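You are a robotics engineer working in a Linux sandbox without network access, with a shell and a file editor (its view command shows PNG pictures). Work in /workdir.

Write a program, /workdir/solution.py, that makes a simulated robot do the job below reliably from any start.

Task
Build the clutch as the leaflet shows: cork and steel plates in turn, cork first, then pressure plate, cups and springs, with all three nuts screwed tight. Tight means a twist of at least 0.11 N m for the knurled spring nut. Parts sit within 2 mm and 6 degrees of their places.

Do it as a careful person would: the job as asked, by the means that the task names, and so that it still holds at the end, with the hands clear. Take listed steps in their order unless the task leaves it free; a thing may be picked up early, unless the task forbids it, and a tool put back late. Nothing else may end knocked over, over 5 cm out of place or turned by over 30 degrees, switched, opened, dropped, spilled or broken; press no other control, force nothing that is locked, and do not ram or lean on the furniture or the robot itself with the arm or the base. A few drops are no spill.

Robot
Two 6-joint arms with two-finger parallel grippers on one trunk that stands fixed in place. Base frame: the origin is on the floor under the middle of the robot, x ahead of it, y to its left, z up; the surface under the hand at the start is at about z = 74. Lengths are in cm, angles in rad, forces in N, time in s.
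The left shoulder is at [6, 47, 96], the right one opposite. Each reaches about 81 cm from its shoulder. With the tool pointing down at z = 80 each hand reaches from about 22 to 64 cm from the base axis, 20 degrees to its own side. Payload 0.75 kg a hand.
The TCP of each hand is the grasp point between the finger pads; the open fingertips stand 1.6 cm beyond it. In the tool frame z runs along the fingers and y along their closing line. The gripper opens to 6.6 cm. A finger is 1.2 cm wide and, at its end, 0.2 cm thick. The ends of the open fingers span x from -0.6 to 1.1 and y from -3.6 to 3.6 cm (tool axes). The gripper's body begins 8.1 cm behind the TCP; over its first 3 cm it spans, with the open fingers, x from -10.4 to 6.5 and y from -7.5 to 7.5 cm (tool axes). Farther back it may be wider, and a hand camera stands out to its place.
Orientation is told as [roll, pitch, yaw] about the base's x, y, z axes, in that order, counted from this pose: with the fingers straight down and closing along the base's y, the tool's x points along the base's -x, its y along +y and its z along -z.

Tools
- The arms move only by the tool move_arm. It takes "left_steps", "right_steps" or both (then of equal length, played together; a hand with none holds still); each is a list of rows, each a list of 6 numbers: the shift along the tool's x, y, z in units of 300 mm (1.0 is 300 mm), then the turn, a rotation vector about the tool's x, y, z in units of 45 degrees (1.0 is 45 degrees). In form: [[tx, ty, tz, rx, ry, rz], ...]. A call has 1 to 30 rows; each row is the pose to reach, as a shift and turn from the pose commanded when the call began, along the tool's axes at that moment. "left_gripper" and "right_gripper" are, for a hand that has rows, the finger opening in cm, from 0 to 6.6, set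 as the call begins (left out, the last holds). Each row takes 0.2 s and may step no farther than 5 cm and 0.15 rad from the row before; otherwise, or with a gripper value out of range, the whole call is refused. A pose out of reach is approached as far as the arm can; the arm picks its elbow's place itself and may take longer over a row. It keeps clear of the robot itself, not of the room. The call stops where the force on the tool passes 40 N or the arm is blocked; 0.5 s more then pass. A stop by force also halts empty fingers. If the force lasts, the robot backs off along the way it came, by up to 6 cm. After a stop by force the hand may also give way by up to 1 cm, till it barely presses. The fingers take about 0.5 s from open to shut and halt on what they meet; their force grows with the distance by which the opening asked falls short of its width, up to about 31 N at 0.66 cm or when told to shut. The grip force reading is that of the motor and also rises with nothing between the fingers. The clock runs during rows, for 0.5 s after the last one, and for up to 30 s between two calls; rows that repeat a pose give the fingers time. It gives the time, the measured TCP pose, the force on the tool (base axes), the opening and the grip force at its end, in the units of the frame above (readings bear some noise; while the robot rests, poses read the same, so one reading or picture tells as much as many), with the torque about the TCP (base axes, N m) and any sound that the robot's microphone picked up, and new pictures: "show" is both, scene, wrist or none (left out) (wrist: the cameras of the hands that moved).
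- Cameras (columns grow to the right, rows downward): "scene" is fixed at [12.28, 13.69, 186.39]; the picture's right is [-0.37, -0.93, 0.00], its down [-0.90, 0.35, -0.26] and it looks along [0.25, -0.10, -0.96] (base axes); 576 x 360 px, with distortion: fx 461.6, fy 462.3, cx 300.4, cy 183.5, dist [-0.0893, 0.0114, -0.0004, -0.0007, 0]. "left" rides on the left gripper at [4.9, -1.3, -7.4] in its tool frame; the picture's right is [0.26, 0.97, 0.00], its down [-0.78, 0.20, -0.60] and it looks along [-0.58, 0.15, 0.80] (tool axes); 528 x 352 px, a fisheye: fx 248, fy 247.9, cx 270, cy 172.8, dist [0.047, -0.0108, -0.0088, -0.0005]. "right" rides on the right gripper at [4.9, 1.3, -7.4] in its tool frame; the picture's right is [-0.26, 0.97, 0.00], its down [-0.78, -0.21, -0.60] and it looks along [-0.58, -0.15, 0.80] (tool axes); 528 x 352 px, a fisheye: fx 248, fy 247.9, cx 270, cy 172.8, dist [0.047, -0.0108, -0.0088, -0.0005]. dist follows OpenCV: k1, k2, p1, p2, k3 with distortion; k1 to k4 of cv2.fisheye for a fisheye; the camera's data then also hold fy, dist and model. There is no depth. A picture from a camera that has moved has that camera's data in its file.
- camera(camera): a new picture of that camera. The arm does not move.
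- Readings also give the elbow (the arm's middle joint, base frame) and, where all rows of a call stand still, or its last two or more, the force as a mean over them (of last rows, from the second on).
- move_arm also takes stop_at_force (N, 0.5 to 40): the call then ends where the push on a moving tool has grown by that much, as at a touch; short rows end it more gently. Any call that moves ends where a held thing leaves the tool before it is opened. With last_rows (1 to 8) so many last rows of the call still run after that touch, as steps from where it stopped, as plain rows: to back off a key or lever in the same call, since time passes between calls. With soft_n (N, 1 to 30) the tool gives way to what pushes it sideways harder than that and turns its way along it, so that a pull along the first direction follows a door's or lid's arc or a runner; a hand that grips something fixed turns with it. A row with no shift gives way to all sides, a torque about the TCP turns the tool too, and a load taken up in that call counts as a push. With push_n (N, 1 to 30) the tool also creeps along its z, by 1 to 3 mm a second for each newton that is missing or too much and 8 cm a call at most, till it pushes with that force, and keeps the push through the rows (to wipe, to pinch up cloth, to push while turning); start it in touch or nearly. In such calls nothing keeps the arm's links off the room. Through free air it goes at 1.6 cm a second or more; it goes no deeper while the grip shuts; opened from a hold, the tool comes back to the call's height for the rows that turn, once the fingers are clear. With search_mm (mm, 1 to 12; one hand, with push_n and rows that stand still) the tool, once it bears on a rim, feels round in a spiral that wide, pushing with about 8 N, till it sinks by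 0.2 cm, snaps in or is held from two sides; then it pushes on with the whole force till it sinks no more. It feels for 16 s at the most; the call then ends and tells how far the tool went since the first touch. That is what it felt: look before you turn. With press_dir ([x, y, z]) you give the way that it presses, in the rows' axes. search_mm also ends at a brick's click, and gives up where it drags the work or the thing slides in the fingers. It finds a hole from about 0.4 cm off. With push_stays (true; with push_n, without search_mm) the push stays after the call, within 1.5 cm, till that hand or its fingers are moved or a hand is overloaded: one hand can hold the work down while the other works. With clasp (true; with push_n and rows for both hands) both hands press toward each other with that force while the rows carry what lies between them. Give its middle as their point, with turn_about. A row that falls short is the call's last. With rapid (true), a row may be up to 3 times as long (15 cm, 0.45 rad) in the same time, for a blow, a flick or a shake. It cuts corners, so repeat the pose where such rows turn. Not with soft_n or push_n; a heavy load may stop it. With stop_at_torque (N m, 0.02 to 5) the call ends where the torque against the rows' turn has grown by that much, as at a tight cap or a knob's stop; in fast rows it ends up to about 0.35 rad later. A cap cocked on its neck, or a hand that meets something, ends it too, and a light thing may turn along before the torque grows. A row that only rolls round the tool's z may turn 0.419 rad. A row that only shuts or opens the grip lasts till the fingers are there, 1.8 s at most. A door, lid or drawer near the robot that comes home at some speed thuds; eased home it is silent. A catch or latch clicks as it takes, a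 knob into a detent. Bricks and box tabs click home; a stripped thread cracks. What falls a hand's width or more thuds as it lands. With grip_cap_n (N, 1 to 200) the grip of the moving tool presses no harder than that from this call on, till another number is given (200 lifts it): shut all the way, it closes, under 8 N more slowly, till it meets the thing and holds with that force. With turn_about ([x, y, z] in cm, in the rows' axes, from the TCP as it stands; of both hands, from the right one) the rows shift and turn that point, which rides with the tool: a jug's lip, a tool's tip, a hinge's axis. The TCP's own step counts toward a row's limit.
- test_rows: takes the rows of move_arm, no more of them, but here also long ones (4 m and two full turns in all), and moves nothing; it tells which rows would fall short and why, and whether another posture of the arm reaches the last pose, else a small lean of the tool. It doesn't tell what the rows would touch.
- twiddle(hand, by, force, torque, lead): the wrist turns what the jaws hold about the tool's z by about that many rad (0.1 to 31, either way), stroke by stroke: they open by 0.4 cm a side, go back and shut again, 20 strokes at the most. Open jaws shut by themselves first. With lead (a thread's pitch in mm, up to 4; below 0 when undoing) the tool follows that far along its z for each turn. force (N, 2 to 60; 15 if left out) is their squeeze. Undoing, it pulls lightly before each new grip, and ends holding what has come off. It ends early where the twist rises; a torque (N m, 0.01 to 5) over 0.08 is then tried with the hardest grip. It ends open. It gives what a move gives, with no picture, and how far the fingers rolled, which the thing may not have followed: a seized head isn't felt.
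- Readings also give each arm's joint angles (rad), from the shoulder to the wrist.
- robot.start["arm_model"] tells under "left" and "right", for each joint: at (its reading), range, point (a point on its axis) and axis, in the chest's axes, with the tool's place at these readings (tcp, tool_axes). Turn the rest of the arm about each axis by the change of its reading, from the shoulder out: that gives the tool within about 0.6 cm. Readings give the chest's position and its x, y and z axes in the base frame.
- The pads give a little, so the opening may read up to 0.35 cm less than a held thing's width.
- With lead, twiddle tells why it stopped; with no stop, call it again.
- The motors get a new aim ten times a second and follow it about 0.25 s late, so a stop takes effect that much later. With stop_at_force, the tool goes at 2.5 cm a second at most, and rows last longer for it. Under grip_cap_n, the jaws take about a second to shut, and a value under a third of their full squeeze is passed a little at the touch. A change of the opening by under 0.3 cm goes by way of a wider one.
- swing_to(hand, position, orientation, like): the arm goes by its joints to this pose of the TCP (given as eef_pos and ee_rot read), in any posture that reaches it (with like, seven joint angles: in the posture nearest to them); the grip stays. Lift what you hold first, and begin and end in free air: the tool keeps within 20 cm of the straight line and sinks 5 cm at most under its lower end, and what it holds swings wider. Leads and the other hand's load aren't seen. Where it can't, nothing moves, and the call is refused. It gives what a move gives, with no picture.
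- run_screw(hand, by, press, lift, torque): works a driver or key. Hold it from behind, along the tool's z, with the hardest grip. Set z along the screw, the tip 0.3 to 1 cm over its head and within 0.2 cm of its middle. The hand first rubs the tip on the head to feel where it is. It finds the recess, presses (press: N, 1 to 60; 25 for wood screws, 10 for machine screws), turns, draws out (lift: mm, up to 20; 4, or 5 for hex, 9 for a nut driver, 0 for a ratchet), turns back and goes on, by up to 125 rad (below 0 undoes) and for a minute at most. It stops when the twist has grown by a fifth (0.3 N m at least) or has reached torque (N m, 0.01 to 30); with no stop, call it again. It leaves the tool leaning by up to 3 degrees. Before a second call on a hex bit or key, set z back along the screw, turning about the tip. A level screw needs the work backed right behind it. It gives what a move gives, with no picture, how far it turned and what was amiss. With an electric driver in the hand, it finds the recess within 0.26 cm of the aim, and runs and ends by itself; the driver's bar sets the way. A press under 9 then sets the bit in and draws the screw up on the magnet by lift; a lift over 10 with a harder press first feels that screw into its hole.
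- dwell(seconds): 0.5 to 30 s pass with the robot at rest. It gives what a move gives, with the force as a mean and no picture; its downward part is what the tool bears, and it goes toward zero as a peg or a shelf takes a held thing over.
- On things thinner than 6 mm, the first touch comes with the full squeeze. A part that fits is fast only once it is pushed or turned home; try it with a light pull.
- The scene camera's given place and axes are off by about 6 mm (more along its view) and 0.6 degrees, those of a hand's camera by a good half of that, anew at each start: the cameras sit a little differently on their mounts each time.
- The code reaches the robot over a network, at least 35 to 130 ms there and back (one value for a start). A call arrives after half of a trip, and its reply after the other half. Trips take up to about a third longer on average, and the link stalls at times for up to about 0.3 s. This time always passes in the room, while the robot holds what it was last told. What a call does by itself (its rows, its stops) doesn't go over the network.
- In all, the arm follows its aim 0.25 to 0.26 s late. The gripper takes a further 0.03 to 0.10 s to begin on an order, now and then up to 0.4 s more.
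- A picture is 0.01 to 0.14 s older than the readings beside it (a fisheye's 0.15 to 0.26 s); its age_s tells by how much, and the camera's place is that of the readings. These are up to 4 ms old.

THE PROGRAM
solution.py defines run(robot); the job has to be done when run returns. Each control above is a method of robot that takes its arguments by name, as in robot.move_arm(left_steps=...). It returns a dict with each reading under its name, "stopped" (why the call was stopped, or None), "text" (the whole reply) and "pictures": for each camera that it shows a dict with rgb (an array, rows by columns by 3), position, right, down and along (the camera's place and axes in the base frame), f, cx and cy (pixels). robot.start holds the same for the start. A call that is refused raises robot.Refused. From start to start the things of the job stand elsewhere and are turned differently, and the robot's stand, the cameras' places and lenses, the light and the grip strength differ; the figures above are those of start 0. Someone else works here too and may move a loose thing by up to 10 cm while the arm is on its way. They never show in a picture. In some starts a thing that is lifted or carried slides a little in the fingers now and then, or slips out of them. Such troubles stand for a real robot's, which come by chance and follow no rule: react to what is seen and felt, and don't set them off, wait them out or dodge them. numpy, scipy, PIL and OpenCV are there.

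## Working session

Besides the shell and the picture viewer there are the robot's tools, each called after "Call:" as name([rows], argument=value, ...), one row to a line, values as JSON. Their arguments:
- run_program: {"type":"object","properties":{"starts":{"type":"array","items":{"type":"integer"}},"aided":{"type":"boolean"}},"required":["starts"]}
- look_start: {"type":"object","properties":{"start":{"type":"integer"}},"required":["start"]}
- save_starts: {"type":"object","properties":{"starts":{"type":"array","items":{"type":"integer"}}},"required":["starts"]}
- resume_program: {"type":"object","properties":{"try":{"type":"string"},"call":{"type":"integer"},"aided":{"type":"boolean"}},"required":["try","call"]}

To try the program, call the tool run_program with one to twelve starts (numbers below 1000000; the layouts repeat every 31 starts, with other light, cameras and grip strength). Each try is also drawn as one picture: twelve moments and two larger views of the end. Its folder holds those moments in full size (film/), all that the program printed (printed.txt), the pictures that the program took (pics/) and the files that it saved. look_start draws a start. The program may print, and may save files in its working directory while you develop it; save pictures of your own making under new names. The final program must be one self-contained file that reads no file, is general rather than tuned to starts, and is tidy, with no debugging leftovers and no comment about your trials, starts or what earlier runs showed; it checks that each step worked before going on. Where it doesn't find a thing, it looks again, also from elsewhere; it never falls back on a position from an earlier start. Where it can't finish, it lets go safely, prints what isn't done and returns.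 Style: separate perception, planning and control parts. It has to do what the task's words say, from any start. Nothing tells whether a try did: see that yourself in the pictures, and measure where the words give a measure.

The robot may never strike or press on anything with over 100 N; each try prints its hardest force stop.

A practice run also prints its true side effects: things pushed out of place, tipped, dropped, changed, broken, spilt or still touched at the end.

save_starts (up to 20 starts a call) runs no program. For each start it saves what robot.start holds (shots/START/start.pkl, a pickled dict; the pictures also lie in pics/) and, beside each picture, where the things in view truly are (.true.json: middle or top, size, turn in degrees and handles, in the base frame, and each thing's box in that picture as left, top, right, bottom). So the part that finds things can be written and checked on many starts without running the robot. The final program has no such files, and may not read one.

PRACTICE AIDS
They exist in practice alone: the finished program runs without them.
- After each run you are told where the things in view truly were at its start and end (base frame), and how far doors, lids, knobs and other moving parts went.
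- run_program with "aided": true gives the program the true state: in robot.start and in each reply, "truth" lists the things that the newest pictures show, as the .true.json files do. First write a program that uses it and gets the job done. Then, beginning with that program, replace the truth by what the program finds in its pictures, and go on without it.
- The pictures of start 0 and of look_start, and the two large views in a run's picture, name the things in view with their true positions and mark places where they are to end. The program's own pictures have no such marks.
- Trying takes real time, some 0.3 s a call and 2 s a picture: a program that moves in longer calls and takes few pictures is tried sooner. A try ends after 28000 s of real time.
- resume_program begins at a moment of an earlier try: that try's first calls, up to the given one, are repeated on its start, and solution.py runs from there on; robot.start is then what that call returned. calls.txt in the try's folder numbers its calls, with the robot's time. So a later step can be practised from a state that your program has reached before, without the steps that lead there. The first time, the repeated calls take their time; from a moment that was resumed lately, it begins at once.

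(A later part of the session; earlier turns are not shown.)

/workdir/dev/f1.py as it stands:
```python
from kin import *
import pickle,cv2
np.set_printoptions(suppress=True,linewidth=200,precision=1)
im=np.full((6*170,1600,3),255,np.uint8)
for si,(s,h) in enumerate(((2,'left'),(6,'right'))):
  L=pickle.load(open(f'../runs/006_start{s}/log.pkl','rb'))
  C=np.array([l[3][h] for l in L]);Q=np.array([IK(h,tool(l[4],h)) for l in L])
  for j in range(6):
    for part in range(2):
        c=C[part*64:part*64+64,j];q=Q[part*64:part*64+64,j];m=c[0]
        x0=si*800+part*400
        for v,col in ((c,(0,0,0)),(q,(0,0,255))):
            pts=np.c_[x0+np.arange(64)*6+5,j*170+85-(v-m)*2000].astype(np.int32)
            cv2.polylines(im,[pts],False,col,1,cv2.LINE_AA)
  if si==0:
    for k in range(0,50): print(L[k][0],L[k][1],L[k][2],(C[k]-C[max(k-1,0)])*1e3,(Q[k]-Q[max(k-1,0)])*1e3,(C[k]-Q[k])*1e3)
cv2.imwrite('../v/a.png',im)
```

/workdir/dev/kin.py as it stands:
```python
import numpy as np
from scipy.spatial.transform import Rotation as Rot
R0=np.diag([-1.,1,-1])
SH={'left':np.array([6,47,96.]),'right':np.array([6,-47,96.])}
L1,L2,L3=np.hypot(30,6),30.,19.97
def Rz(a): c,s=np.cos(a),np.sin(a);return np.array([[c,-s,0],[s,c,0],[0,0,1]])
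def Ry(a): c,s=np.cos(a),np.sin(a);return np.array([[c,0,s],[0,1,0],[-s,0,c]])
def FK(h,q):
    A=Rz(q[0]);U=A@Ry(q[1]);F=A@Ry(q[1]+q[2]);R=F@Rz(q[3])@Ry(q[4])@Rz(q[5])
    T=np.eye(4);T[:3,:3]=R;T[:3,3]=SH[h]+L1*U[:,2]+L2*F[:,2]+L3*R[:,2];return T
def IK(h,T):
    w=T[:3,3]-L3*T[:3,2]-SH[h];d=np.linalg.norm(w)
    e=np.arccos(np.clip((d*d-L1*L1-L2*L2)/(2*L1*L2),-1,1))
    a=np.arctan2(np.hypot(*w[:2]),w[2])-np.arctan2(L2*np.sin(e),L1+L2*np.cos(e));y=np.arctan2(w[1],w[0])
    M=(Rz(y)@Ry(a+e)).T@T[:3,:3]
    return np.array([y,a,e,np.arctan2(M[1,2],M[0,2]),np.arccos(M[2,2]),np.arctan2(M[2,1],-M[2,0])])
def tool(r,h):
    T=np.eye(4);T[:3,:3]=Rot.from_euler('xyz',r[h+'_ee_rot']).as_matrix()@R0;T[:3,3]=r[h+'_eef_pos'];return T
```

```bash
cd /workdir; cat src/p_job.py dev/harness.py exp/f1.py; ls exp dev runs
```

```text
# --------------------------------------------------------------------------
# The job
# --------------------------------------------------------------------------

class Job:
    """Fills the seats of the basket one after the other, trying again after a setback."""

    MOST_TRIES, MOST_MOVES = 7, 6

    def __init__(self, robot):
        self.worker = Worker(robot)
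        self.scene, self.planner = self.worker.scene, self.worker.planner
        self.surveyor, self.fitter = Surveyor(self.worker), Fitter(self.worker)
        self.runner = NutRunner(self.fitter)
        self.open_seats = seats(Basket())
        self.turns, self.loose_nuts, self.shifted = [0.0] * 3, 0, []

    def persist(self, step, *arguments):
        """Does a step; after a setback the hand is cleared and what has moved is found again."""
        reason = None
        for _ in range(self.MOST_TRIES):
            try:
                if reason:
                    self.recover()
                return step(*arguments)
            except Setback as setback:
                note('SETBACK', setback)
                print("Setback:", setback)
                reason = str(setback)
        raise Impasse(reason)

    def recover(self):
        self.worker.withdraw()
        if self.scene.basket_lost:
            self.surveyor.find_basket()
        self.surveyor.follow_leads()

    def clear_away(self, plate):
        """Moves a plate off what it covers."""
        move, place = self.planner.aside(plate), plate.pose
        note('ASIDE', plate.shape.name, '%.2f' % move.cost, move.hand)
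        if move.hand is None:
            raise Impasse("there is no room for the %s" % plate.shape.name)
        self.worker.pick(plate, move)
        self.shifted.append(plate)
        if self.scene.missing(SteelPlate) > 0:
            self.scene.leads.append(Thing(SteelPlate(), place))
        self.worker.put_down(move.place)
        self.surveyor.follow_leads()

    def free_parts(self, shape):
        """Parts of a kind that can be taken; if there are none, one is uncovered or searched for."""
        scene = self.scene
        for _ in range(4):
            known = of_kind(scene.parts, shape)
            free = [part for part in known if not scene.lying_on(part)]
            if free:
                return free
            lids = scene.lying_on(known[0]) if known else [
                lid for lid in of_kind(scene.parts, PressurePlate)
                if isinstance(shape, SteelPlate) and lid not in self.shifted]
            if lids:
                self.clear_away(lids[0])
            elif not self.surveyor.search(shape):
                break
        raise Impasse("no %s was found" % shape.name)

    def fetch(self, seat):
        """Gets a part into a hand that can bring it to the seat, setting it down on the way if need be."""
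        for _ in range(self.MOST_MOVES):
            plans = [(self.planner.to_seat(part, seat), part) for part in self.free_parts(seat.shape)]
            plan, part = min(plans, key=lambda option: option[0].cost + 2 * option[1].mishaps)
            note('MOVE', part.shape.name, '%.2f' % plan.cost, plan.move.hand, plan.move.hold and round(plan.move.hold.lean / DEG), plan.last, tell(part.pose))
            if plan.move.hand is None:
                raise Impasse("the %s cannot be taken from where it lies" % part.shape.name)
            part.mishaps += 1
            self.worker.pick(part, plan.move)
            if plan.last:
                return
            self.worker.put_down(plan.move.place)
            part.mishaps -= 1
        raise Setback("the %s did not get to its seat" % seat.shape.name)

    def mount(self, seat):
        self.fetch(seat)
        if isinstance(seat.shape, Nut):
            self.runner.start(seat)
        else:
            self.fitter.insert(seat)

    def fill(self, seat):
        self.persist(self.mount, seat)
        if not isinstance(seat.shape, Nut):
            self.persist(self.fitter.check_seat, seat)
        self.scene.basket.shape.mounted.append(Thing(seat.shape, seat.pose))
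        self.open_seats.pop(0)
        if isinstance(seat.shape, Nut):
            try:
                self.persist(self.runner.tighten, seat, self.turns)
            except Impasse as impasse:
                note('IMPASSE', impasse)
                print("Setback:", impasse)
                self.loose_nuts += 1

    def build(self):
        self.persist(self.surveyor.take_stock)
        while self.open_seats:
            self.fill(self.open_seats[0])

    def finish(self):
        """Leaves both hands empty and clear, and tells what is not done."""
        worker = self.worker
        for _ in range(3):
            try:
                if worker.load:
                    worker.withdraw()
                for hand in sorted(SIDES, key=lambda hand: hand != worker.arm.hand):
                    worker.park(hand)
                break
            except (Setback, Impasse) as trouble:
                print("Setback:", trouble)
        if self.open_seats:
            print("Not put in:", ", ".join(seat.shape.name for seat in self.open_seats))
        if self.loose_nuts:
            print("Not felt to be tight: %d of the nuts" % self.loose_nuts)
        if not self.open_seats and not self.loose_nuts:
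            print("The clutch is built, and all three nuts are tight.")


def run(robot):
    job = Job(robot)
    try:
        job.build()
    except Impasse as impasse:
        print("Cannot go on:", impasse)
    job.finish()


# ---- development harness ----
import pickle, time, os, sys, types, glob
np.set_printoptions(suppress=True, linewidth=200, precision=2)
class Logged:
    def __init__(s, robot, n=0):
        s.r = robot; s.Refused = robot.Refused; s.start = robot.start; s.n = n; s.last = robot.start; s.truth = robot.start.get('truth', [])
        s.f = open('log.pkl', 'wb'); pickle.dump(('start', {}, robot.start), s.f); s.f.flush()
    def __getattr__(s, name):
        if name.startswith('_'): raise AttributeError(name)
        def call(**kw):
            s.n += 1
            try: r = getattr(s.r, name)(**kw)
            except s.Refused as e:
                pickle.dump((name, kw, str(e)), s.f); s.f.flush(); raise
            pickle.dump((name, kw, r), s.f); s.f.flush(); s.last = r
            if r.get('pictures'): s.truth = r.get('truth', [])
            if r.get('stopped'): note('STOPPED', r['stopped'][:150])
            odd = [l for l in r['text'].split('\n') if not l.startswith(('time', 'left_', 'right_', 'chest', 'pictures', 'stopped', 'left joints allow', 'right joints allow'))]
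            if odd: note('TEXT', ' | '.join(odd)[:400])
            return r
        return call
_notes = open('notes.txt', 'w', buffering=1)
_robot = []
def note(*a): print('[%d]' % (_robot[0].n if _robot else 0), *a, file=_notes)
def logged(robot, n=0):
    _robot[:] = [Logged(robot, n)]; return _robot[0]
def _module():
    m = types.ModuleType(__name__); m.__dict__.update(globals()); sys.modules[__name__] = m
class _P(pickle.Pickler):
    def persistent_id(s, o): return 'robot' if isinstance(o, Logged) else None
class _U(pickle.Unpickler):
    def persistent_load(s, i): return _robot[0]
    def find_class(s, m, n): return globals()[n] if m == __name__ or m == 'solution' else super().find_class(m, n)
def checkpoint(state, tag=''):
    _module()
    with open('state_%d.pkl' % _robot[0].n, 'wb') as f: _P(f).dump((_robot[0].last['time'], state))
    note('checkpoint', tag)
def restore(robot):
    """the newest checkpoint whose time is that of robot.start"""
    start = os.getcwd().split('_start')[-1]
    for p in sorted(glob.glob('/workdir/runs/*_start%s/state_*.pkl' % start), key=os.path.getmtime)[::-1]:
        if p.startswith(os.getcwd()): continue
        logged(robot, int(p.split('_')[-1][:-4])) if not _robot else None
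        with open(p, 'rb') as f: t, state = _U(f).load()
        if abs(t - robot.start['time']) < .3:
            _robot[0].n = int(p.split('_')[-1][:-4]); note('restored', p); return state
    raise RuntimeError('no checkpoint at %s' % robot.start['time'])
def tell(T): return '%s yaw %.1f lean %.1f' % (T[:3, 3].round(2), yaw_of(T) / DEG, lean_of(T) / DEG)
def in_tool(a, b): return np.r_[b[:3, 3] - a[:3, 3], turn_vector(b[:3, :3] @ a[:3, :3].T) / DEG]
def true_near(shape, T):
    c = [t for t in _robot[0].truth if t['name'].endswith(shape.name)]
    if not c: return ''
    t = min(c, key=lambda t: np.linalg.norm(t['centre'] - T[:3, 3])); return 'TRUE', t['centre'], t['yaw'], t['tilt']
_run=run
def run(robot):
    t=time.time()
    try: _run(logged(robot))
    finally: note('END sim %.0f real %.0f cpu %.0f'%(_robot[0].last['time'],time.time()-t,time.process_time()))
dev:
__pycache__
base.py
f1.py
g1.py
g2.py
g3.py
g4.py
g5.py
g6.py
g7.py
h1.py
h2.py
harness.py
kin.pkl
kin.py
lag.py
lib.py
mont.py
p1.py
p2.py
p3.py
t1.py
t10.py
t11.py
t12.py
t13.py
t2.py
t3.py
t4.py
t5.py
t6.py
t7.py
t8.py
t9.py
tr.py
u1.py
u2.py
u3.py
u4.py
w1.py
w2.py
w3.py
w4.py
w5.py
w6.py
w7.py
w8.py

exp:
e1.py
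e2.py
e3.py
e4.py
e5.py
e6.py
e7.py
e8.py
f1.py

runs:
015_start23
015_start24
015_start26
016_start24
016_start26
016_start28
017_start24
017_start26
017_start28
018_start24
018_start26
018_start55
020_start0
020_start17
020_start21
020_start27
020_start30
020_start5
020_start7
020_start9
021_start11
021_start24
021_start26
021_start28
021_start4
021_start8
```

```bash
cd /workdir; cat src/h_space.py src/i_plan.py
```

```text
# --------------------------------------------------------------------------
# Planning: where a hand can be, and how it gets there
# --------------------------------------------------------------------------

def lattice(low, high, spacing):
    """Points on the faces of a box."""
    axes = [np.linspace(a, b, 2 + int((b - a) / spacing)) for a, b in zip(low, high)]
    points = np.array(list(itertools.product(*axes)))
    return points[box_distance(points, low, high) > -1e-6]


HAND_BODY = np.concatenate([
    lattice((-2.9, -7.5, -11), (2.9, 7.5, -7), 3), lattice((3.8, -2.9, -9), (6.6, 2.9, -6.2), 2.5),
    lattice((-10.5, -2.3, -15), (-5.5, 2.3, -10), 3), lattice((-3.5, -3.5, -23), (3.5, 3.5, -12), 5)])


def finger_points(gap):
    """Points on both fingers, in the tool's frame."""
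    shape, points = Fingertips(gap), []
    for side, rise in itertools.product((-1, 1), (0, 0.3, 0.7, 1.1, 1.5, 2, 2.6, 3.3, 4, 5, 6.5)):
        corners = shape.corners(side, rise)
        points += list(np.linspace(corners[::2], corners[1::2], 5))
    return np.concatenate(points)


def pointing(yaw, lean=0.0, toward=0.0):
    """A tool's rotation: its camera looks along yaw, and its fingers lean off the vertical toward a heading."""
    return rot_z(toward) @ rot_y(-lean) @ rot_z(yaw - toward) @ DOWNWARD


class Space:
    """Knows which poses the arms reach and how far these keep from the things on the table."""

    LOW = np.array([-2.0, -1.2, 0.3, -1.9, 0.3, -2.8])
    HIGH = np.array([2.0, 1.36, 2.75, 1.9, 2.12, 2.8])

    def __init__(self, scene):
        self.scene, self.calibration = scene, scene.calibration

    def bearing(self, hand, point):
        offset = point - self.calibration.linkage[hand].shoulder
        return np.arctan2(offset[1], offset[0])

    def strain(self, hand, tool):
        """How awkward a pose is for an arm; infinite where it is out of reach."""
        joints = self.calibration.joints(hand, tool)
        room = np.minimum(joints - self.LOW, self.HIGH - joints)
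        if room.min() < 0:
            return np.inf
        return np.sum(np.maximum(0.3 - room, 0)) + 0.08 * joints[3] ** 2 + 0.03 * joints[5] ** 2

    def gaps(self, points, ignore=(), enough=3.0):
        """The distance from each point to the table and the things on it, as far as it matters."""
        gaps = np.minimum(points[:, 2] - TABLE, enough)
        for thing in self.scene.things():
            if thing not in ignore:
                near = np.linalg.norm(points - thing.pose[:3, 3], axis=1) < thing.shape.size + enough
                if near.any():
                    gaps[near] = np.minimum(gaps[near], thing.shape.distance(apply(inverse(thing.pose), points[near])))
        return gaps

    def clearance(self, points, ignore=()):
        return self.gaps(points, ignore).min()

    def view(self, hand, target, distance, spin=0.0, slant=0.0):
        """The cost and the pose of a free hand that sees a target, at about this turn of the wrist and slant."""
        bearing, points = self.bearing(hand, target), np.r_[HAND_BODY, finger_points(6.6)]
        eye, sight = self.calibration.lens(hand)[:3, 3], unit(np.array([-0.33, 0.09 * SIDES[hand], 1.0]))
        options = []
        for lean, twist, back in itertools.product(np.arange(-14, 56, 7) * DEG, np.arange(-4, 5) * 0.65, (0, 4, 8)):
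            rotation = pointing(bearing + spin + twist, lean, bearing)
            tool = pose(rotation, target - rotation @ (eye + (distance + back) * sight))
            amiss = abs(np.arccos(-(rotation @ sight)[2]) - slant) + 0.3 * min(abs(twist), 1) + 0.05 * back
            options.append((self.strain(hand, tool) + amiss, tool))
        best = (np.inf, None)
        for cost, tool in sorted(options, key=first):
            if cost < best[0] and self.clearance(apply(tool, points)) > 2:
                line_of_sight = target + np.arange(3, 11)[:, None] * unit(apply(tool, eye) - target)
                best = min(best, (cost + 0.4 * max(1.5 - self.clearance(line_of_sight), 0), tool), key=first)
        return best

    def route(self, hand, start, goal, points):
        """Joint readings that lead from one posture to another, high enough for points that ride with the tool."""
        ends = [self.calibration.tool(hand, joints) for joints in (start, goal)]
        needed = min([2.0] + [self.clearance(apply(tool, points)) - 0.3 for tool in ends])
        best = (-np.inf, None)
        for level in (0, 84, 88, 92, 97, 103):
            corners = [self.calibration.joints(hand, raised(tool, level - tool[2, 3]), 0.35)
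                       for tool in ends if level > tool[2, 3]]
            corners = [np.clip(joints, self.LOW, self.HIGH) for joints in corners] + [goal]
            least = min(self.clearance(apply(self.calibration.tool(hand, joints), points))
                        for a, b in zip([start] + corners, corners)
                        for joints in np.linspace(a, b, 3 + int(np.abs(b - a) @ [20, 20, 12, 8, 8, 4])))
            if least >= needed:
                return corners
            best = max(best, (least, corners), key=first)
        return best[1]


# --------------------------------------------------------------------------
# Planning: which hand takes a part, how, and where to
# --------------------------------------------------------------------------

Hold = namedtuple("Hold", "tool pinch width lean")
Seat = namedtuple("Seat", "shape pose stud")
Move = namedtuple("Move", "cost hand hold grasp place")
Plan = namedtuple("Plan", "cost move last")
NO_MOVE = Move(np.inf, None, None, None, None)
ROOM = 0.7
TIP = np.array([0.3, 0, Fingertips.end])
NUT_PINCH = np.array([0.24, 0, Fingertips.end - 0.45])


def hold_at(point, yaw, lean, depth, width, across=0.3):
    """A hold with a point of the part between the pads, so deep in from the fingertips."""
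    rotation, pinch = pointing(yaw, lean, yaw), np.array([across, 0, Fingertips.end - depth])
    return Hold(pose(rotation, point - rotation @ pinch), pinch, width, lean)


def holds(shape):
    """The ways to hold a part, apart from those that its symmetry adds."""
    if isinstance(shape, PressurePlate):
        return [hold_at(0.95 * UP, yaw, lean, 0.45, 2 * shape.knob)
                for yaw in np.arange(0, 120, 15) * DEG for lean in np.array([0, 15, 30, 42]) * DEG]
    if isinstance(shape, Plate):
        angle, outer = (0, shape.tab_end) if isinstance(shape, CorkPlate) else (np.pi / 6, shape.outer)
        point = (outer + shape.inner) / 2 * heading(angle) - shape.thick / 2 * UP
        return [hold_at(point, angle + side * np.pi / 2, lean, shape.thick / 2 + 0.2, outer - shape.inner)
                for side in (-1, 1) for lean in np.array([0, 8, 15, 22, 30, -15]) * DEG]
    return [hold_at((shape.top - shape.grip) * UP, 0, lean * DEG, 0.3 + 0.1 * (lean == 0), 2 * shape.rim,
                    0.24 if isinstance(shape, Nut) and not lean else 0.3)
            for lean in (0, 15, 30, 40, 48, 60, 75, 90, -15, -30, -40, -48, -60, -75, -90)]


def turns(shape):
    """The turns that leave a part as it is."""
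    count = shape.symmetry or 24
    spins = [pose(rot_z(2 * np.pi * k / count)) for k in range(count)]
    flipped = [pose(rot_x(np.pi)) @ spin for spin in spins]
    return spins + flipped if shape.reversible else spins


def seats(basket):
    """Where the parts belong in the basket's frame, in the order of the leaflet."""
    places, level = [], basket.floor
    for shape in [CorkPlate(), SteelPlate()] * 3 + [CorkPlate(), PressurePlate()]:
        level += shape.thick
        yaw = {CorkPlate: 0, SteelPlate: np.pi / 6, PressurePlate: basket.first_stud}[type(shape)]
        places.append(Seat(shape, flat_pose(0, 0, level, yaw), None))
    cup_bottom = level + Cup.flange - Cup.length
    for shape, bottom in ((Cup(), cup_bottom), (Spring(), cup_bottom + Cup.floor), (Nut(), basket.stud_top)):
        places += [Seat(shape, flat_pose(*stud, bottom - shape.bottom), k) for k, stud in enumerate(basket.studs())]
    return places


def crowding(gaps, wanted):
    """The cost of fingers that come nearer to things than wanted."""
    if gaps.min() < -0.35:
        return np.inf
    return 3 * max(wanted - gaps.min(), 0) + 6 * max(-gaps.min(), 0) + np.maximum(wanted - gaps, 0).sum() / 10


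class Planner:
    """Chooses hands, holds and resting places."""

    HOVER, REGRASP = 4.5, 2.0
    NUT_HEIGHT, MOST_SKEW = 8.8, 17 * DEG

    def __init__(self, scene, space):
        self.scene, self.space = scene, space

    def reach_cost(self, hand, tool):
        if tool[2, 2] > -0.45:
            return np.inf
        return max(self.space.strain(hand, tool), self.space.strain(hand, raised(tool, self.HOVER)))

    def cheapest(self, hand, tools, room_cost):
        """The best of some tool poses: first by reach, then by the room for the hand."""
        best = (np.inf, None)
        for cost, k in sorted((self.reach_cost(hand, tool), k) for k, tool in enumerate(tools)):
            if cost >= best[0]:
                break
            best = min(best, (cost + room_cost(tools[k]), k), key=first)
        return best

    def on_table(self, hand, hold, part, place):
        """The cost of holding a part at a place on the table, and the part's best turn there."""
        fingers, give = finger_points(hold.width + ROOM), 0.2 * isinstance(part.shape, Plate)

        def room_cost(tool):
            if self.space.clearance(apply(tool, HAND_BODY), [part]) < 0.7:
                return np.inf
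            return crowding(self.space.gaps(apply(raised(tool, give), fingers), [part], 1.0), 0.4) + 8 * tool[2, 1] ** 2

        places = [place @ turn for turn in turns(part.shape)]
        cost, k = self.cheapest(hand, [turned @ hold.tool for turned in places], room_cost)
        return cost, None if k is None else places[k]

    def release_height(self, seat, held):
        """How far over its seat a part has to be let go, for the fingertips to stay clear."""
        basket, tips = self.scene.basket.shape, Fingertips(1.0).corners(1, 0)
        lowest = apply(seat.pose @ inverse(held), tips)[:, 2].min()
        return max(max(basket.hub_top, basket.level) + 0.2 - lowest, seat.shape.drop)

    def in_basket(self, hand, hold, seat):
        """The cost of bringing a part to its seat, and the part's best turn there."""
        basket, fingers = self.scene.basket, finger_points(hold.width + 0.5)

        def room_cost(tool):
            if self.space.clearance(apply(tool, HAND_BODY)) < 0.7:
                return np.inf
            return crowding(basket.shape.close_distance(apply(inverse(basket.pose) @ tool, fingers), seat.stud), 0.25)

        height = self.release_height(seat, inverse(hold.tool))
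        places = [seat.pose @ turn for turn in turns(seat.shape) if turn[2, 2] > 0]
        cost, k = self.cheapest(hand, [raised(basket.pose @ place, height) @ hold.tool for place in places], room_cost)
        return cost + abs(hold.lean) * (3 if isinstance(seat.shape, Plate) else 1), None if k is None else places[k]

    def hold_cost(self, hand, hold):
        """Rings are best seen on the side away from the camera; a level hand is the most exact."""
        return 0.3 * (inverse(hold.tool)[1, 3] * SIDES[hand] < -1) + 0.3 * abs(hold.lean)

    def grasps(self, part, place):
        """For each hand and hold, the cheapest way to hold a part that lies at a place."""
        options = {}
        for hand, (k, hold) in itertools.product(SIDES, enumerate(holds(part.shape))):
            cost, turned = self.on_table(hand, hold, part, place)
            if np.isfinite(cost):
                options[hand, k] = Move(cost + self.hold_cost(hand, hold), hand, hold, turned, None)
        return options

    def direct(self, grasps, seat_costs):
        return min((move._replace(cost=move.cost + seat_costs[key][0], place=seat_costs[key][1])
                    for key, move in grasps.items()), key=first, default=NO_MOVE)

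    def seat_costs(self, seat):
        return {(hand, k): self.in_basket(hand, hold, seat)
                for hand in SIDES for k, hold in enumerate(holds(seat.shape))}

    def carry(self, grasps, part, place):
        """The cheapest way to set a part down at a place."""
        best = NO_MOVE
        for move in sorted(grasps.values(), key=first):
            if move.cost < best.cost:
                cost, turned = self.on_table(move.hand, move.hold, part, place)
                best = min(best, move._replace(cost=move.cost + cost, place=turned), key=first)
        return best

    def is_free(self, part, place, footprint):
        return self.space.clearance(apply(place, footprint), [part]) > 0.25

    def level_feet(self, spacing, footing, room):
        """Points on the table and the trays that have level footing, and room that is nowhere higher."""
        scene, feet = self.scene, []
        spots = itertools.product(np.arange(Scene.WORKPLACE[0][0] + room, 13, spacing), np.arange(-42, 43, spacing), [0])
        for point in apply(scene.middle(), list(spots)):
            level = scene.support(point)
            if all(scene.support(point + footing * heading(k * np.pi / 4)) == level for k in range(8)):
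                feet.append(np.array([*point[:2], level]))
        return feet

    def stations(self, part):
        """Free places at which a part can rest upright, each with a cost; a plate is best raised off its ground."""
        shape = part.shape
        if isinstance(shape, Sleeve):
            places = [(0, flat_pose(*foot - shape.bottom * UP)) for foot in self.level_feet(3, 1.5, 4)]
            radii = (0.1, 0.8, 1.6, 2.4)
        else:
            places = [(0, tray.pose @ flat_pose(*spot, Tray.rail_top + shape.thick))
                      for tray in self.scene.trays.values() for spot in tray.shape.rests()]
            places += [(1, flat_pose(*foot + shape.thick * UP)) for foot in self.level_feet(1.5, 1.5, 4.5)]
            radii = np.arange(shape.size, shape.inner - 1, -0.5)
        footprint = np.concatenate([arc(radius, shape.bottom + 0.3, 6 + int(14 * radius))[0] for radius in radii])
        others = [other for other in self.scene.parts if other is not part and isinstance(other.shape, Plate)]
        return [(cost, place) for cost, place in places if self.is_free(part, place, footprint)
                and all(apart(place, other.pose) > other.shape.size + shape.size for other in others)]

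    def spread(self, stations, rank, count):
        """The best ranked stations that lie some way from each other."""
        chosen = []
        for cost, place in sorted(stations, key=lambda station: station[0] + rank(station[1][:3, 3])):
            if len(chosen) < count and all(apart(place, other) > 4 or cost != extra for extra, other in chosen):
                chosen.append((cost, place))
        return chosen

    def handy(self, stations, hands, count):
        """The stations that lie best for all of some hands."""
        shoulders = [self.space.calibration.linkage[hand].shoulder for hand in hands]
        return self.spread(stations, lambda point: 0.15 * max(
            abs(np.hypot(*(point - shoulder)[:2]) - 45) for shoulder in shoulders), count)

    def by_station(self, part, grasps, seat_costs, stations, best):
        """The best plan that sets a part down at one of some stations, if it betters the best so far."""
        yaws = np.arange(0, 1, 0.25) * 2 * np.pi / part.shape.symmetry if part.shape.symmetry else [0]
        for (extra, station), yaw in itertools.product(stations, yaws):
            place = station @ pose(rot_z(yaw))
            move = self.carry(grasps, part, place)
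            if move.cost + extra + self.REGRASP < best.cost:
                cost = move.cost + extra + self.REGRASP + self.direct(self.grasps(part, place), seat_costs).cost
                best = min(best, Plan(cost, move, False), key=first)
        return best

    def to_seat(self, part, seat):
        """The best plan for bringing a part to its seat: its cost, its first move, and whether that is the last."""
        grasps, seat_costs = self.grasps(part, part.pose), self.seat_costs(seat)
        move = self.direct(grasps, seat_costs)
        best = Plan(move.cost, move, True)
        if best.cost < min(cost for cost, _ in seat_costs.values()) + self.REGRASP + 0.5 or not grasps:
            return best
        fitting = {hand for (hand, _), (cost, _) in seat_costs.items() if np.isfinite(cost)}
        stations = self.stations(part)
        for hands in {frozenset([hand, other]) for hand in fitting for other, _ in grasps}:
            best = self.by_station(part, grasps, seat_costs, self.handy(stations, hands, 5), best)
        if best.cost > 9 and isinstance(part.shape, Sleeve):
            best = min(best, self.lay_down(part, grasps), key=first)
        return best

    def lay_down(self, part, grasps):
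        """A plan that first lays a small part where it is easy to stand up: with its top toward the shoulder."""
        best = NO_MOVE
        for hand in {hand for hand, _ in grasps}:
            for _, place in self.handy(self.stations(part), [hand], 4):
                foot = place[:3, 3] + part.shape.bottom * UP
                lying = flat_pose(*foot, self.space.bearing(hand, foot) + np.pi) @ part.shape.rests()[2]
                if apart(lying, part.pose) > 2 or lying[:3, 2] @ part.pose[:3, 2] < 0.8:
                    best = min(best, self.carry(grasps, part, lying), key=first)
        return Plan(best.cost + 3 * self.REGRASP, best, False)

    def aside(self, part):
        """The cheapest move of a plate to a free place."""
        grasps = self.grasps(part, part.pose)
        stations = [station for station in self.stations(part) if apart(station[1], part.pose) > 10.5]
        return min((self.carry(grasps, part, place) for hand in {hand for hand, _ in grasps}
                    for _, place in self.handy(stations, [hand], 5)), key=first, default=NO_MOVE)

    def resting_place(self, hand, hold, part):
        """The pose in which to set down a part that a hand holds."""
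        best = (np.inf, None)
        for extra, place in self.handy(self.stations(part), [hand], 8):
            cost, turned = self.on_table(hand, hold, part, place)
            best = min(best, (cost + extra, turned), key=first)
        if best[1] is None:
            raise Impasse("there is no place to set the %s down" % part.shape.name)
        return best[1]

    def touch(self, point):
        """The hand and the pose with which to set shut fingertips on a point in the basket's frame."""
        basket, fingers, options = self.scene.basket, finger_points(0), []

        def room_cost(tool):
            return (crowding(basket.shape.close_distance(apply(inverse(basket.pose) @ tool, fingers)), 0.2)
                    + 2 * (1 + tool[2, 2]))

        for hand in SIDES:
            tip = apply(basket.pose, point)
            turned = [pointing(yaw, lean, self.space.bearing(hand, tip))
                      for yaw in np.arange(0, 360, 15) * DEG for lean in np.array([0, 12, 24, 36]) * DEG]
            tools = [pose(rotation, tip - rotation @ TIP) for rotation in turned]
            cost, k = self.cheapest(hand, tools, room_cost)
            options += [] if k is None else [(cost, hand, tools[k])]
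        if not options:
            raise Impasse("a part that hangs in the basket is out of reach")
        return min(options, key=first)[1:]

    def nut_grip(self, hand, seat, sweep=0.0):
        """The most upright pose round a nut on its stud that can swivel by `sweep` either way; it is so swivelled."""
        point = apply(self.scene.basket.pose, (*seat.pose[:2, 3], self.NUT_HEIGHT))
        bearing = self.space.bearing(hand, point)
        for lean in np.arange(0, 46, 1.5) * DEG:
            rotation = pointing(bearing, lean, bearing)
            tool = pose(rotation, point - rotation @ NUT_PINCH)
            if all(self.space.calibration.joints(hand, raised(swivelled(tool, NUT_PINCH, angle), rise))[2] > 0.36
                   for angle in (-sweep, sweep) for rise in (0, 1)):
                break
        return swivelled(tool, NUT_PINCH, sweep)

    def nut_hand(self, seat):
        return min(SIDES, key=lambda hand: self.nut_grip(hand, seat)[2, 2]
                   + 1e-4 * np.linalg.norm(self.scene.basket.pose[:3, 3] - self.space.calibration.linkage[hand].shoulder))

    def nut_stroke(self, hand, seat):
        """How far the wrist can roll either way with a nut: the pads must stay about upright, and the hand clear."""
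        middle = self.nut_grip(hand, seat)
        for angle in np.arange(0.5, 2.61, 0.1):
            tools = [rolled(middle, NUT_PINCH, side * (angle + 0.1)) for side in (-1, 1)]
            if any(abs(tool[2, 1]) > np.sin(self.MOST_SKEW) or self.space.clearance(apply(tool, HAND_BODY)) < 0.7
                   for tool in tools):
                break
        return angle
```

```bash
cd /workdir; sed -n 1,330p src/b_shapes.py
```

```text
# --------------------------------------------------------------------------
# Perception: the shapes of things, as the edges that an eye sees of them
#
# edges(eye) gives points, tangents and whether each is in sight, all in the
# thing's own frame.
# --------------------------------------------------------------------------

def arc(radius, height, count, start=0.0, end=2 * np.pi, centre=(0, 0)):
    angle = start + (np.arange(count) + 0.5) / count * (end - start)
    cos, sin, zero = np.cos(angle), np.sin(angle), np.zeros(count)
    return (np.c_[centre[0] + radius * cos, centre[1] + radius * sin, zero + height],
            np.c_[-sin, cos, zero])


def line(start, end, count):
    start, end = np.array(start, float), np.array(end, float)
    share = (np.arange(count)[:, None] + 0.5) / count
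    return start + share * (end - start), np.tile(unit(end - start), (count, 1))


def joined(pieces):
    return tuple(np.concatenate(column) for column in zip(*pieces))


def repeated(pieces, count):
    """Edges copied evenly round the z axis."""
    points, tangents = joined(pieces)
    turns = [rot_z(2 * np.pi * k / count).T for k in range(count)]
    return joined([(points @ r, tangents @ r) for r in turns])


def rectangle(low, high, height, count):
    corners = [(low[0], low[1]), (high[0], low[1]), (high[0], high[1]), (low[0], high[1])]
    return joined([line((*corners[k - 1], height), (*corners[k], height), count) for k in range(4)])


def flanks(eye, radius, low, high, count, centre=(0, 0)):
    """The two outline edges of an upright cylinder."""
    offset = eye[:2] - np.asarray(centre)
    spread = np.arccos(min(radius / (np.hypot(*offset) + 1e-9), 1.0))
    bearing = np.arctan2(offset[1], offset[0])
    feet = [centre + radius * heading(bearing + side * spread)[:2] for side in (-1, 1)]
    return joined([line((*foot, low), (*foot, high), count) for foot in feet])


def sight_at(points, eye, height):
    """Where the lines of sight from points to the eye pass a height."""
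    share = (height - points[:, 2]) / (eye[2] - points[:, 2])
    return points + share[:, None] * (eye - points)


def everything(edges):
    return (*edges, np.ones(len(edges[0]), bool))


def screened(screens, place, points, eye):
    """Whether any of some things hides each point of a shape that stands at a place."""
    hidden = np.zeros(len(points), bool)
    for screen in screens:
        local = inverse(screen.pose) @ place
        hidden |= screen.shape.hides(apply(local, points), apply(local, eye))
    return hidden


class Thing:
    """Something in the room: its shape and where it was last seen."""

    def __init__(self, shape, place):
        self.shape, self.pose, self.mishaps = shape, place, 0


class Screened:
    """A shape near a place, less the edges that other things hide from one camera."""

    def __init__(self, shape, place, screens, camera):
        eye = apply(inverse(place), camera[:3, 3])
        self.shape, self.open = shape, ~screened(screens, place, shape.edges(eye)[0], eye)

    def edges(self, eye):
        points, tangents, seen = self.shape.edges(eye)
        return points, tangents, seen & self.open


class Fingertips:
    """The outlines of the two fingertips, in the tool's frame."""

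    far, near, end, thick = -0.15, 0.8, 1.6, 0.27
    far_slope, near_slope, toe_in, back_slope = 0.36, 0.207, 0.1, 0.415

    def __init__(self, gap):
        self.gap = gap

    def corners(self, side, rise):
        """Far and near corners of the pad, then of the back, at a height over the tip."""
        pad = self.gap / 2 + self.toe_in * rise
        back = self.gap / 2 + min(self.thick + self.back_slope * rise, 2.5)
        return np.array([(x, side * y, self.end - rise) for y in (pad, back) for x in (
            self.far - self.far_slope * rise, self.near + self.near_slope * rise)])

    def edges(self, eye):
        pieces = []
        for side in (-1, 1):
            tip, upper = self.corners(side, 0), self.corners(side, 2.5)
            pieces += [line(tip[0], tip[1], 10), line(tip[0], upper[0], 14), line(tip[3], upper[3], 14)]
        return everything(joined(pieces))

    def hulls(self):
        """Convex pieces that enclose the fingers."""
        for side in (-1, 1):
            yield np.r_[self.corners(side, 0), self.corners(side, 5.4)]
            yield np.r_[self.corners(side, 4), self.corners(side, 8.5)]
            yield np.array([(x, side * (self.gap / 2 + y), z) for y in (0.4, 2.45) for x, z in (
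                (1.8, -3.8), (2.65, -4.6), (2.95, -5.2), (2.9, -5.9), (2.2, -7.5), (0, -7.5))])


class Tray:
    """A white board with four pairs of rails; its frame lies on the table amid the rails."""

    name, size = "tray", 24.0
    half_depth, inner, outer, top, peg_top = 13.55, 19.65, 13.45, 1.4, 2.3
    rail_top, rail_half_length, rail_half_width, rail_spacing = 2.3, 5.5, 0.3, 2.2
    slot_x, slot_y = 6.8, 6.9

    def __init__(self, side):
        self.side = side

    def bounds(self):
        ends = sorted((self.side * self.outer, -self.side * self.inner))
        return np.array([-self.half_depth, ends[0]]), np.array([self.half_depth, ends[1]])

    def slots(self):
        return np.array([(x * self.slot_x, y * self.slot_y) for x in (-1, 1) for y in (-1, 1)])

    def rails(self):
        return np.array([slot + (0, side * self.rail_spacing) for slot in self.slots() for side in (-1, 1)])

    def pegs(self):
        return np.array([(x, -16.8 * self.side) for x in np.linspace(-10.4, 10.4, 4 + self.side)])

    def rests(self):
        """Where a plate can lie clear of the board: on two rails, or on a rail and a corner peg."""
        return np.r_[self.slots(), [(x, -12.55 * self.side) for x in (-9.75, 9.75)]]

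    def distance(self, points):
        low, high = self.bounds()
        rail = np.array([self.rail_half_length, self.rail_half_width, self.rail_top])
        rails = box_distance(points[:, None] - np.c_[self.rails(), np.zeros(8)], -rail, rail)
        pegs = cylinder_distance(points[:, None] - np.c_[self.pegs(), np.zeros(4 + self.side)], 0.25, 0, self.peg_top)
        return np.c_[box_distance(points, (*low, 0), (*high, self.top)), rails, pegs].min(axis=1)

    def outline(self):
        rails = [line((x - 3, y, 0), (x + 3, y, 0), 8) for x, y in self.rails()]
        return joined([rectangle(*self.bounds(), 0, 50)] + rails)

    def edges(self, eye):
        pieces = [rectangle(*self.bounds(), self.top, 50)]
        for x, y in self.rails():
            for side in (-1, 1):
                edge = y + side * self.rail_half_width
                pieces.append(line((x - 2.4, edge, self.rail_top), (x + 2.4, edge, self.rail_top), 5))
        return everything(joined(pieces))


class Leaflet:
    """A board that leans back on a stand; its frame lies amid its lower edge, with x to the back."""

    name, size = "leaflet", 38.0
    half_width, length, lean, foot = 21.0, 29.7, 30 * DEG, 0.7

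    def board(self):
        return pose(rot_y(self.lean), (0, 0, self.foot))

    def corners(self):
        return apply(self.board(), [(0, side * self.half_width, rise) for side, rise in (
            (-1, 0), (1, 0), (1, self.length), (-1, self.length))])

    def hulls(self):
        return [np.r_[self.corners(), self.corners() * (1, 1, 0)]]

    def edges(self, eye):
        corners = self.corners()
        return everything(joined([line(corners[k - 1], corners[k], 40) for k in range(4)]))

    def distance(self, points):
        return box_distance(apply(inverse(self.board()), points),
                            (0, -self.half_width, -10), (25, self.half_width, self.length))


class Part:
    """What the loose parts share: they are round and reach from `bottom` to `top` along their z."""

    def hides(self, points, eye):
        """Whether the part lies between each point and the eye."""
        hidden = np.zeros(len(points), bool)
        for height in np.linspace(self.bottom, self.top, 2 + int((self.top - self.bottom) / 0.5)):
            between = (height - points[:, 2]) * np.sign(eye[2] - height) > 0.08
            hidden |= between & (self.distance(sight_at(points, eye, height)) < 0.08)
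        return hidden

    def hulls(self):
        return [self.extent()]

    def extent(self):
        """Points round the part's widest."""
        return np.concatenate([arc(self.size - 0.3, height, 12)[0] for height in (self.bottom, self.top)])


class Plate(Part):
    """What the plates share; a plate's frame lies on its top."""

    size, top, reversible, drop, close_look = 5.7, 0.0, False, 0.1, 20
    seated_merit, most_hang, touch_radius = 0.25, 0.35, 4.3

    @property
    def bottom(self):
        return -self.thick

    def outline(self):
        return joined([arc(self.inner, 0, 60), arc(self.outer, 0, 80)])

    def distance(self, points):
        return np.maximum(cylinder_distance(points, self.outer, -self.thick, 0),
                          self.inner - np.hypot(points[:, 0], points[:, 1]))


class CorkPlate(Plate):
    """A ring with six outer tabs and eighteen cork pads."""

    name, symmetry = "cork plate", 6
    inner, outer, thick = 3.75, 5.08, 0.3
    tab_end, tab_half_width = 5.56, 0.585
    pad_inner, pad_outer, pad_half_angle = 3.76, 5.04, 8 * DEG

    def edges(self, eye):
        half, inside, outside = self.pad_half_angle, self.pad_inner, self.pad_outer
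        pad = [arc(outside, 0, 4, -half, half), arc(inside, 0, 3, -half, half)]
        pad += [line((inside + 0.1) * heading(a), (outside - 0.1) * heading(a), 3) for a in (-half, half)]
        width, level = self.tab_half_width, -0.08
        tab = [arc(self.tab_end, level, 5, -0.08, 0.08)]
        tab += [line((outside + 0.1, y, level), (self.tab_end - 0.1, y, level), 2) for y in (-width, width)]
        return everything(joined([repeated(pad, 18), repeated(tab, 6)]))


class SteelPlate(Plate):
    """A ring with six inner teeth."""

    name, symmetry = "steel plate", 6
    inner, outer, thick = 3.61, 4.955, 0.2
    tooth_end, tooth_half_width = 3.31, 0.4

    def edges(self, eye):
        width = self.tooth_half_width
        sector = [arc(self.inner, 0, 14, 0.16, np.pi / 3 - 0.16), arc(self.tooth_end, 0, 5, -0.09, 0.09),
                  arc(self.outer, 0, 22, 0, np.pi / 3)]
        sector += [line((self.tooth_end + 0.05, y, 0), (self.inner - 0.08, y, 0), 3) for y in (-width, width)]
        return everything(repeated(sector, 6))


class PressurePlate(Plate):
    """A red disc with three holes and a knob."""

    name, symmetry = "pressure plate", 3
    inner, outer, thick = 1.0, 5.1, 0.38
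    hole, hole_circle, knob, top = 0.84, 2.11, 0.6, 1.2

    def holes(self):
        return np.array([self.hole_circle * heading(k * 2 * np.pi / 3) for k in range(3)])

    def outline(self):
        return arc(self.outer, 0, 90)

    def distance(self, points):
        off_holes = np.linalg.norm(points[:, None, :2] - self.holes()[:, :2], axis=2).min(axis=1)
        return np.minimum(np.maximum(cylinder_distance(points, self.outer, -self.thick, 0), self.hole - off_holes),
                          cylinder_distance(points, self.knob, 0, self.top))

    def edges(self, eye):
        holes = repeated([arc(self.hole, 0, 24, centre=(self.hole_circle, 0))], 3)
        points, tangents = joined([arc(self.outer, 0, 90), holes])
        rim = np.arange(len(points)) < 90
        outward = np.c_[tangents[:, 1], -tangents[:, 0]] * np.where(rim, 1, -1)[:, None]
        side_shows = np.sum(outward * (eye - points)[:, :2], axis=1) > 0
        points[side_shows, 2] = -self.thick
        seen = np.ones(len(points), bool)
        for height in (0.4, 0.8, self.top):
            seen &= np.hypot(*sight_at(points, eye, height)[:, :2].T) > self.knob + 0.1
        return points, tangents, seen


class Basket:
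    """The slotted basket with hub and studs on its blue base; its frame lies on the table."""

    name, symmetry, size = "clutch basket", 1, 12.0
    base_x, base_y, base_top = 7.6, 6.8, 1.5
    gear, floor = 6.4, 4.2
    wall_inner, wall_outer, wall_top, wall_shoulder = 5.21, 5.6, 6.73, 6.6
    slot_half_width, slot_mouth = 0.66, 0.95
    hub_inner, hub_outer, hub_top, hub_ribs = 3.03, 3.3, 5.95, 3.62
    stud, stud_circle, stud_top, first_stud = 0.25, 2.11, 8.6, np.pi / 2

    def __init__(self):
        self.mounted = []

    @property
    def level(self):
        """The height of the plates put in so far."""
        return max([self.floor] + [part.pose[2, 3] for part in self.mounted if isinstance(part.shape, Plate)])

    def studs(self):
        return np.array([self.stud_circle * heading(self.first_stud + k * 2 * np.pi / 3)[:2] for k in range(3)])

    def outline(self):
        return joined([arc(self.wall_outer, 0, 60), arc(self.wall_inner, 0, 40)])

    def hulls(self):
        base = itertools.product((-self.base_x, self.base_x), (-self.base_y, self.base_y), (0, self.base_top))
        return [np.array(list(base)), np.concatenate([arc(radius, height, 12)[0] for radius, height in (
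            (self.gear + 0.2, 2), (self.wall_outer + 0.2, self.wall_top), (self.stud_circle + 0.5, self.stud_top))])]

    def off_slot(self, points):
        """How far points lie from the middle of the nearest slot."""
        angle = wrap(np.arctan2(points[..., 1], points[..., 0]), np.pi / 3)
        return np.abs(np.hypot(points[..., 0], points[..., 1]) * np.sin(angle))

    def distance(self, points):
        """A rough distance, for a hand that passes by."""
        return np.minimum.reduce([
            box_distance(points, (-self.base_x, -self.base_y, 0), (self.base_x, self.base_y, self.base_top)),
            cylinder_distance(points, self.gear + 0.2, 0, self.floor),
            cylinder_distance(points, self.wall_outer, 0, self.wall_top),
```

```bash
cd /workdir; cat src/e_scene.py
```

```text
# --------------------------------------------------------------------------
# Perception: what is where
# --------------------------------------------------------------------------

def standing(place):
    return flat_pose(place[0, 3], place[1, 3], TABLE, yaw_of(place))


def of_kind(things, shape):
    return [thing for thing in things if thing.shape.name == shape.name]


class Scene:
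    """The things on the table as they were last seen."""

    WORKPLACE = (-20, -49), (22, 49)

    def __init__(self, start):
        self.calibration = Calibration(start)
        self.trays, self.basket, self.leaflet, self.parts = {}, None, None, []
        self.leads, self.basket_lost, self.mounts_known = [], False, set()

    def middle(self):
        """The frame on the table between the two trays."""
        return blend(self.trays["left"].pose, self.trays["right"].pose, 0.5)

    def spot_tray(self, shot):
        """Looks for the tray on a hand's own side."""
        hand, side = shot.hand, SIDES[shot.hand]
        if hand not in self.mounts_known and self.calibration.learn_mount(shot):
            self.mounts_known.add(hand)
        if hand not in self.trays:
            picture = self.calibration.picture(shot)
            fit = find_tray(picture, Tray(side), np.array([48, 10 + 32 * side, TABLE]), 22)
            if merit(fit) > 0.45:
                self.trays[hand] = Thing(Tray(side), standing(fit.pose))
                self.calibration.note(shot, picture, self.trays[hand], fit)
                self.calibration.solve(4)
        return hand in self.trays and hand in self.mounts_known

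    def spot_basket(self, picture, centre, reach):
        shape = self.basket.shape if self.basket else Basket()
        fit = find_basket(picture, shape, centre, reach)
        note('basket', tell(fit.pose), merit(fit))
        if merit(fit) > 0.38:
            self.basket, self.basket_lost = Thing(shape, standing(fit.pose)), False
        return merit(fit) > 0.38

    def spot_leaflet(self, picture):
        fit = find_leaflet(picture, Leaflet(), self.middle() @ flat_pose(18, 0, 0))
        note('leaflet', tell(inverse(self.middle()) @ fit.pose), merit(fit))
        if merit(fit) > 0.4:
            self.leaflet = Thing(Leaflet(), standing(fit.pose))
        return merit(fit) > 0.4

    def calibrate(self, shot):
        """Betters the calibration by the trays and the basket in a shot."""
        picture = self.calibration.picture(shot)
        rough = sum(sighting.hand == shot.hand for sighting in self.calibration.sightings) < 4
        for thing in [*self.trays.values(), *filter(None, [self.basket])]:
            if picture.shows(picture.project(apply(thing.pose, thing.shape.edges(picture.eye_in(thing.pose))[0]))
                             ).mean() > 0.35:
                fit = nearby_fit(picture, thing.shape, thing.pose, doubt(1, 1, 2, 2))
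                if rough and thing is not self.basket:
                    fit = max(fit, find_tray(picture, thing.shape, thing.pose[:3, 3], 5), key=merit)
                if merit(fit) > (0.4 if thing is self.basket else 0.55):
                    self.calibration.note(shot, picture, thing, fit)
        self.calibration.solve(3 if rough else 1)

    def missing(self, shape):
        """How many parts of a kind are neither in the basket nor known on the table."""
        return (len(of_kind(seats(self.basket.shape), shape))
                - len(of_kind(self.parts + self.basket.shape.mounted, shape)))

    def lose(self, part):
        """Keeps only a lead to a part that is not as it was thought to be."""
        self.parts.remove(part)
        self.leads.append(part)

    def lying_on(self, part):
        """The known parts that lie on a plate."""
        return [other for other in self.parts if isinstance(part.shape, Plate) and other is not part
                and apart(other.pose, part.pose) < 4.1 + other.shape.size
                and other.pose[2, 3] + other.shape.bottom > part.pose[2, 3] - 0.5 * part.shape.thick - 0.1
                and other.pose[2, 3] > part.pose[2, 3]]

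    def things(self):
        return [*self.trays.values(), *filter(None, (self.basket, self.leaflet)), *self.parts]

    def support(self, point):
        """The height of the table or the tray under a point."""
        for tray in self.trays.values():
            if box_distance(apply(inverse(tray.pose), point)[:2], *tray.shape.bounds()) < 0:
                return TABLE + Tray.top
        return TABLE

    def uncovered(self, shot):
        """A shot as a picture less what the basket, the leaflet and the known parts cover."""
        picture = self.calibration.picture(shot)
        for thing in [self.basket, self.leaflet, *self.parts]:
            for hull in thing.shape.hulls():
                picture.hide(apply(thing.pose, hull), 1)
        return picture

    def is_new(self, shape, place):
        """Whether a part at a place would be another than the known ones."""
        if isinstance(shape, Plate):
            return all(apart(place, other.pose) > 2.5 for other in of_kind(self.parts, shape) + [self.basket])
        return all(apart(place, other.pose) > 1.1 for other in self.parts if isinstance(other.shape, Sleeve))

    def suspect_plates(self, shots, shape, centre, reach):
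        """Places at which the shots seem to show a kind of plate, the likeliest first."""
        found = []
        for shot in shots:
            picture = self.calibration.picture(shot)
            for level in (TABLE + 0.6, TABLE + Tray.rail_top + 0.3):
                found += [(merit(fit), fit.pose) for fit in find_plates(
                    picture, shape, np.array([*centre[:2], level]), reach, 4, doubt(0.5, 0.6, 4, 4))]
        places = []
        for score, place in sorted(found, key=first, reverse=True):
            if score > 0.25 and self.is_new(shape, place) and all(apart(place, other[1]) > 2.5 for other in places):
                places.append((score, place))
        return places

    def suspect_sleeves(self, shots, shapes, centre, reach):
        """For each of some kinds of small part, the places at which the shots seem to show one."""
        maps = []
        for shot in shots:
            view = LevelView(self.uncovered(shot), np.array([*centre[:2], TABLE + Tray.top]), reach, 0.25)
            maps.append(view.blobs([shape.tint for shape in shapes]))
        beyond = box_distance(apply(inverse(self.middle()), view.points)[..., :2], *self.WORKPLACE)
        suspects = []
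        for kind in np.swapaxes(maps, 0, 1):
            scores = cv2.GaussianBlur(median_of(kind), (0, 0), 1) * np.interp(beyond, (0, 4, 12), (1, 0.5, 0))
            suspects.append([(scores[cell], flat_pose(*view.points[cell]))
                             for cell in peaks_of(scores, 5, 8) if scores[cell] > 0.06])
        return suspects

    def identify(self, picture, shape, place):
        """The pose of a part that seems to be near a place, or None if it is not there."""
        if isinstance(shape, Plate):
            fits = [nearby_fit(picture, shape, place, doubt(0.5, 0.5, 3, 4), 1.0)]
            fits += find_plates(picture, shape, place[:3, 3], 1.5, 2, doubt(0.5, 0.5, 4, 4))
            fit = max(fits, key=merit)
        else:
            levels = {self.support(place[:3, 3] + 1.5 * heading(k * np.pi / 2)) for k in range(4)}
            fit = find_sleeve(picture, shape, [picture.on_level(picture.project(place[:3, 3]), level + 1) - UP
                                               for level in levels])
        note('identify', shape.name, tell(fit.pose), '%.2f %d' % (fit.support, fit.count), true_near(shape, fit.pose))
        return fit.pose if is_there(picture, shape, fit) else None

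    def refit(self, picture, part, reach):
        """The pose of a part within reach of its last place, or None if it is not there."""
        shape, last = part.shape, part.pose
        if isinstance(shape, Plate):
            fit = nearby_fit(picture, shape, last, doubt(0.5, 0.2, 1.5, 4), reach)
        else:
            height = self.support(last[:3, 3]) + (shape.rests()[-1][2, 3] if is_lying(last) else shape.top)
            guess = raised(last, height - last[2, 3]) if abs(height - last[2, 3]) < 0.5 else last
            fit = resting_fit(picture, shape, best_slid(picture, shape, guess, reach, 0.1)[1])
        note('sight', shape.name, tell(fit.pose), '%.2f %d' % (fit.support, fit.count), fit.pose[:3, 3] - last[:3, 3], true_near(shape, fit.pose))
        return fit.pose if is_there(picture, shape, fit) else None

    def refit_held(self, picture, tool, shape, held, firm):
        """Fits a part in the fingers anew; if it was `firm` there, only clear signs show that it has slid."""
        spreads = np.array([0.25, 0.06, 0.2, 1.5 * DEG, 3 * DEG, 1.5 * DEG])
        prior, passes = in_axes(np.diag(spreads ** -2), held[:3, :3]), (2, 1.5, 1, 0.8, 0.7)
        steps = np.arange(-0.5, 0.51, 0.1)
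        poses = np.array([tool @ pose(None, (x, 0, z)) @ held for x in steps for z in steps[1::2]])
        start = poses[np.argmax(edge_scores(picture, shape, poses, 1.5))]
        loose = fit_shape(picture, shape, tool @ held, prior, passes, start)
        if not firm:
            return loose
        tight = fit_shape(picture, shape, tool @ held, 12 * prior, passes[2:])
        return loose if loose.support > tight.support + 0.07 else tight

    def refit_basket(self, picture, screens=(), settled=False):
        """Fits the basket anew, and tells whether it is there; if `settled` it was just seen from about here."""
        basket = self.basket
        shape = Screened(basket.shape, basket.pose, screens, picture.camera)
        if settled:
            fit = fit_shape(picture, shape, basket.pose, doubt(0.08, 0.08, 0.3, 0.4), (1.5, 1, 0.8, 0.7))
        else:
            fit = nearby_fit(picture, shape, basket.pose, doubt(0.3, 0.2, 0.5, 1))
        note('  basket', '%.2f %d' % (fit.support, fit.count), tell(fit.pose), true_near(Basket, fit.pose))
        if fit.support > 0.36 and fit.count > 25:
            basket.pose = fit.pose
        return basket.pose is fit.pose

    def seat_fit(self, picture, seat):
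        """Finds a part at or over its seat, level or tipped; the pose is in the basket's frame."""
        shape, frame = seat.shape, self.basket.pose
        if isinstance(shape, Plate):
            hang = max(Basket.hub_top + shape.thick - seat.pose[2, 3], 0.35)
            guesses = [seat.pose, raised(seat.pose, hang)] + [
                shifted(pose(turn(hang / 7.8 * heading(k * np.pi / 3))) @ pose(seat.pose[:3, :3]), seat.pose[:3, 3] + 0.63 * hang * UP)
                for k in range(6)]
            prior = doubt(0.2, 0.2, 2, 3)
        else:
            guesses = [raised(seat.pose, rise) for rise in np.arange(0, 4.1, 0.4)]
            prior = doubt(0.1, 0.3, 2, 1)
        fits = [fit_shape(picture, Screened(shape, frame @ guess, [self.basket], picture.camera), frame @ guess, prior,
                          (2, 1.2, 0.8, 0.7)) for guess in guesses]
        note('  seat fits', np.array([merit(fit) for fit in fits]))
        fit = max(fits, key=merit)
        return fit._replace(pose=inverse(frame) @ fit.pose)
```

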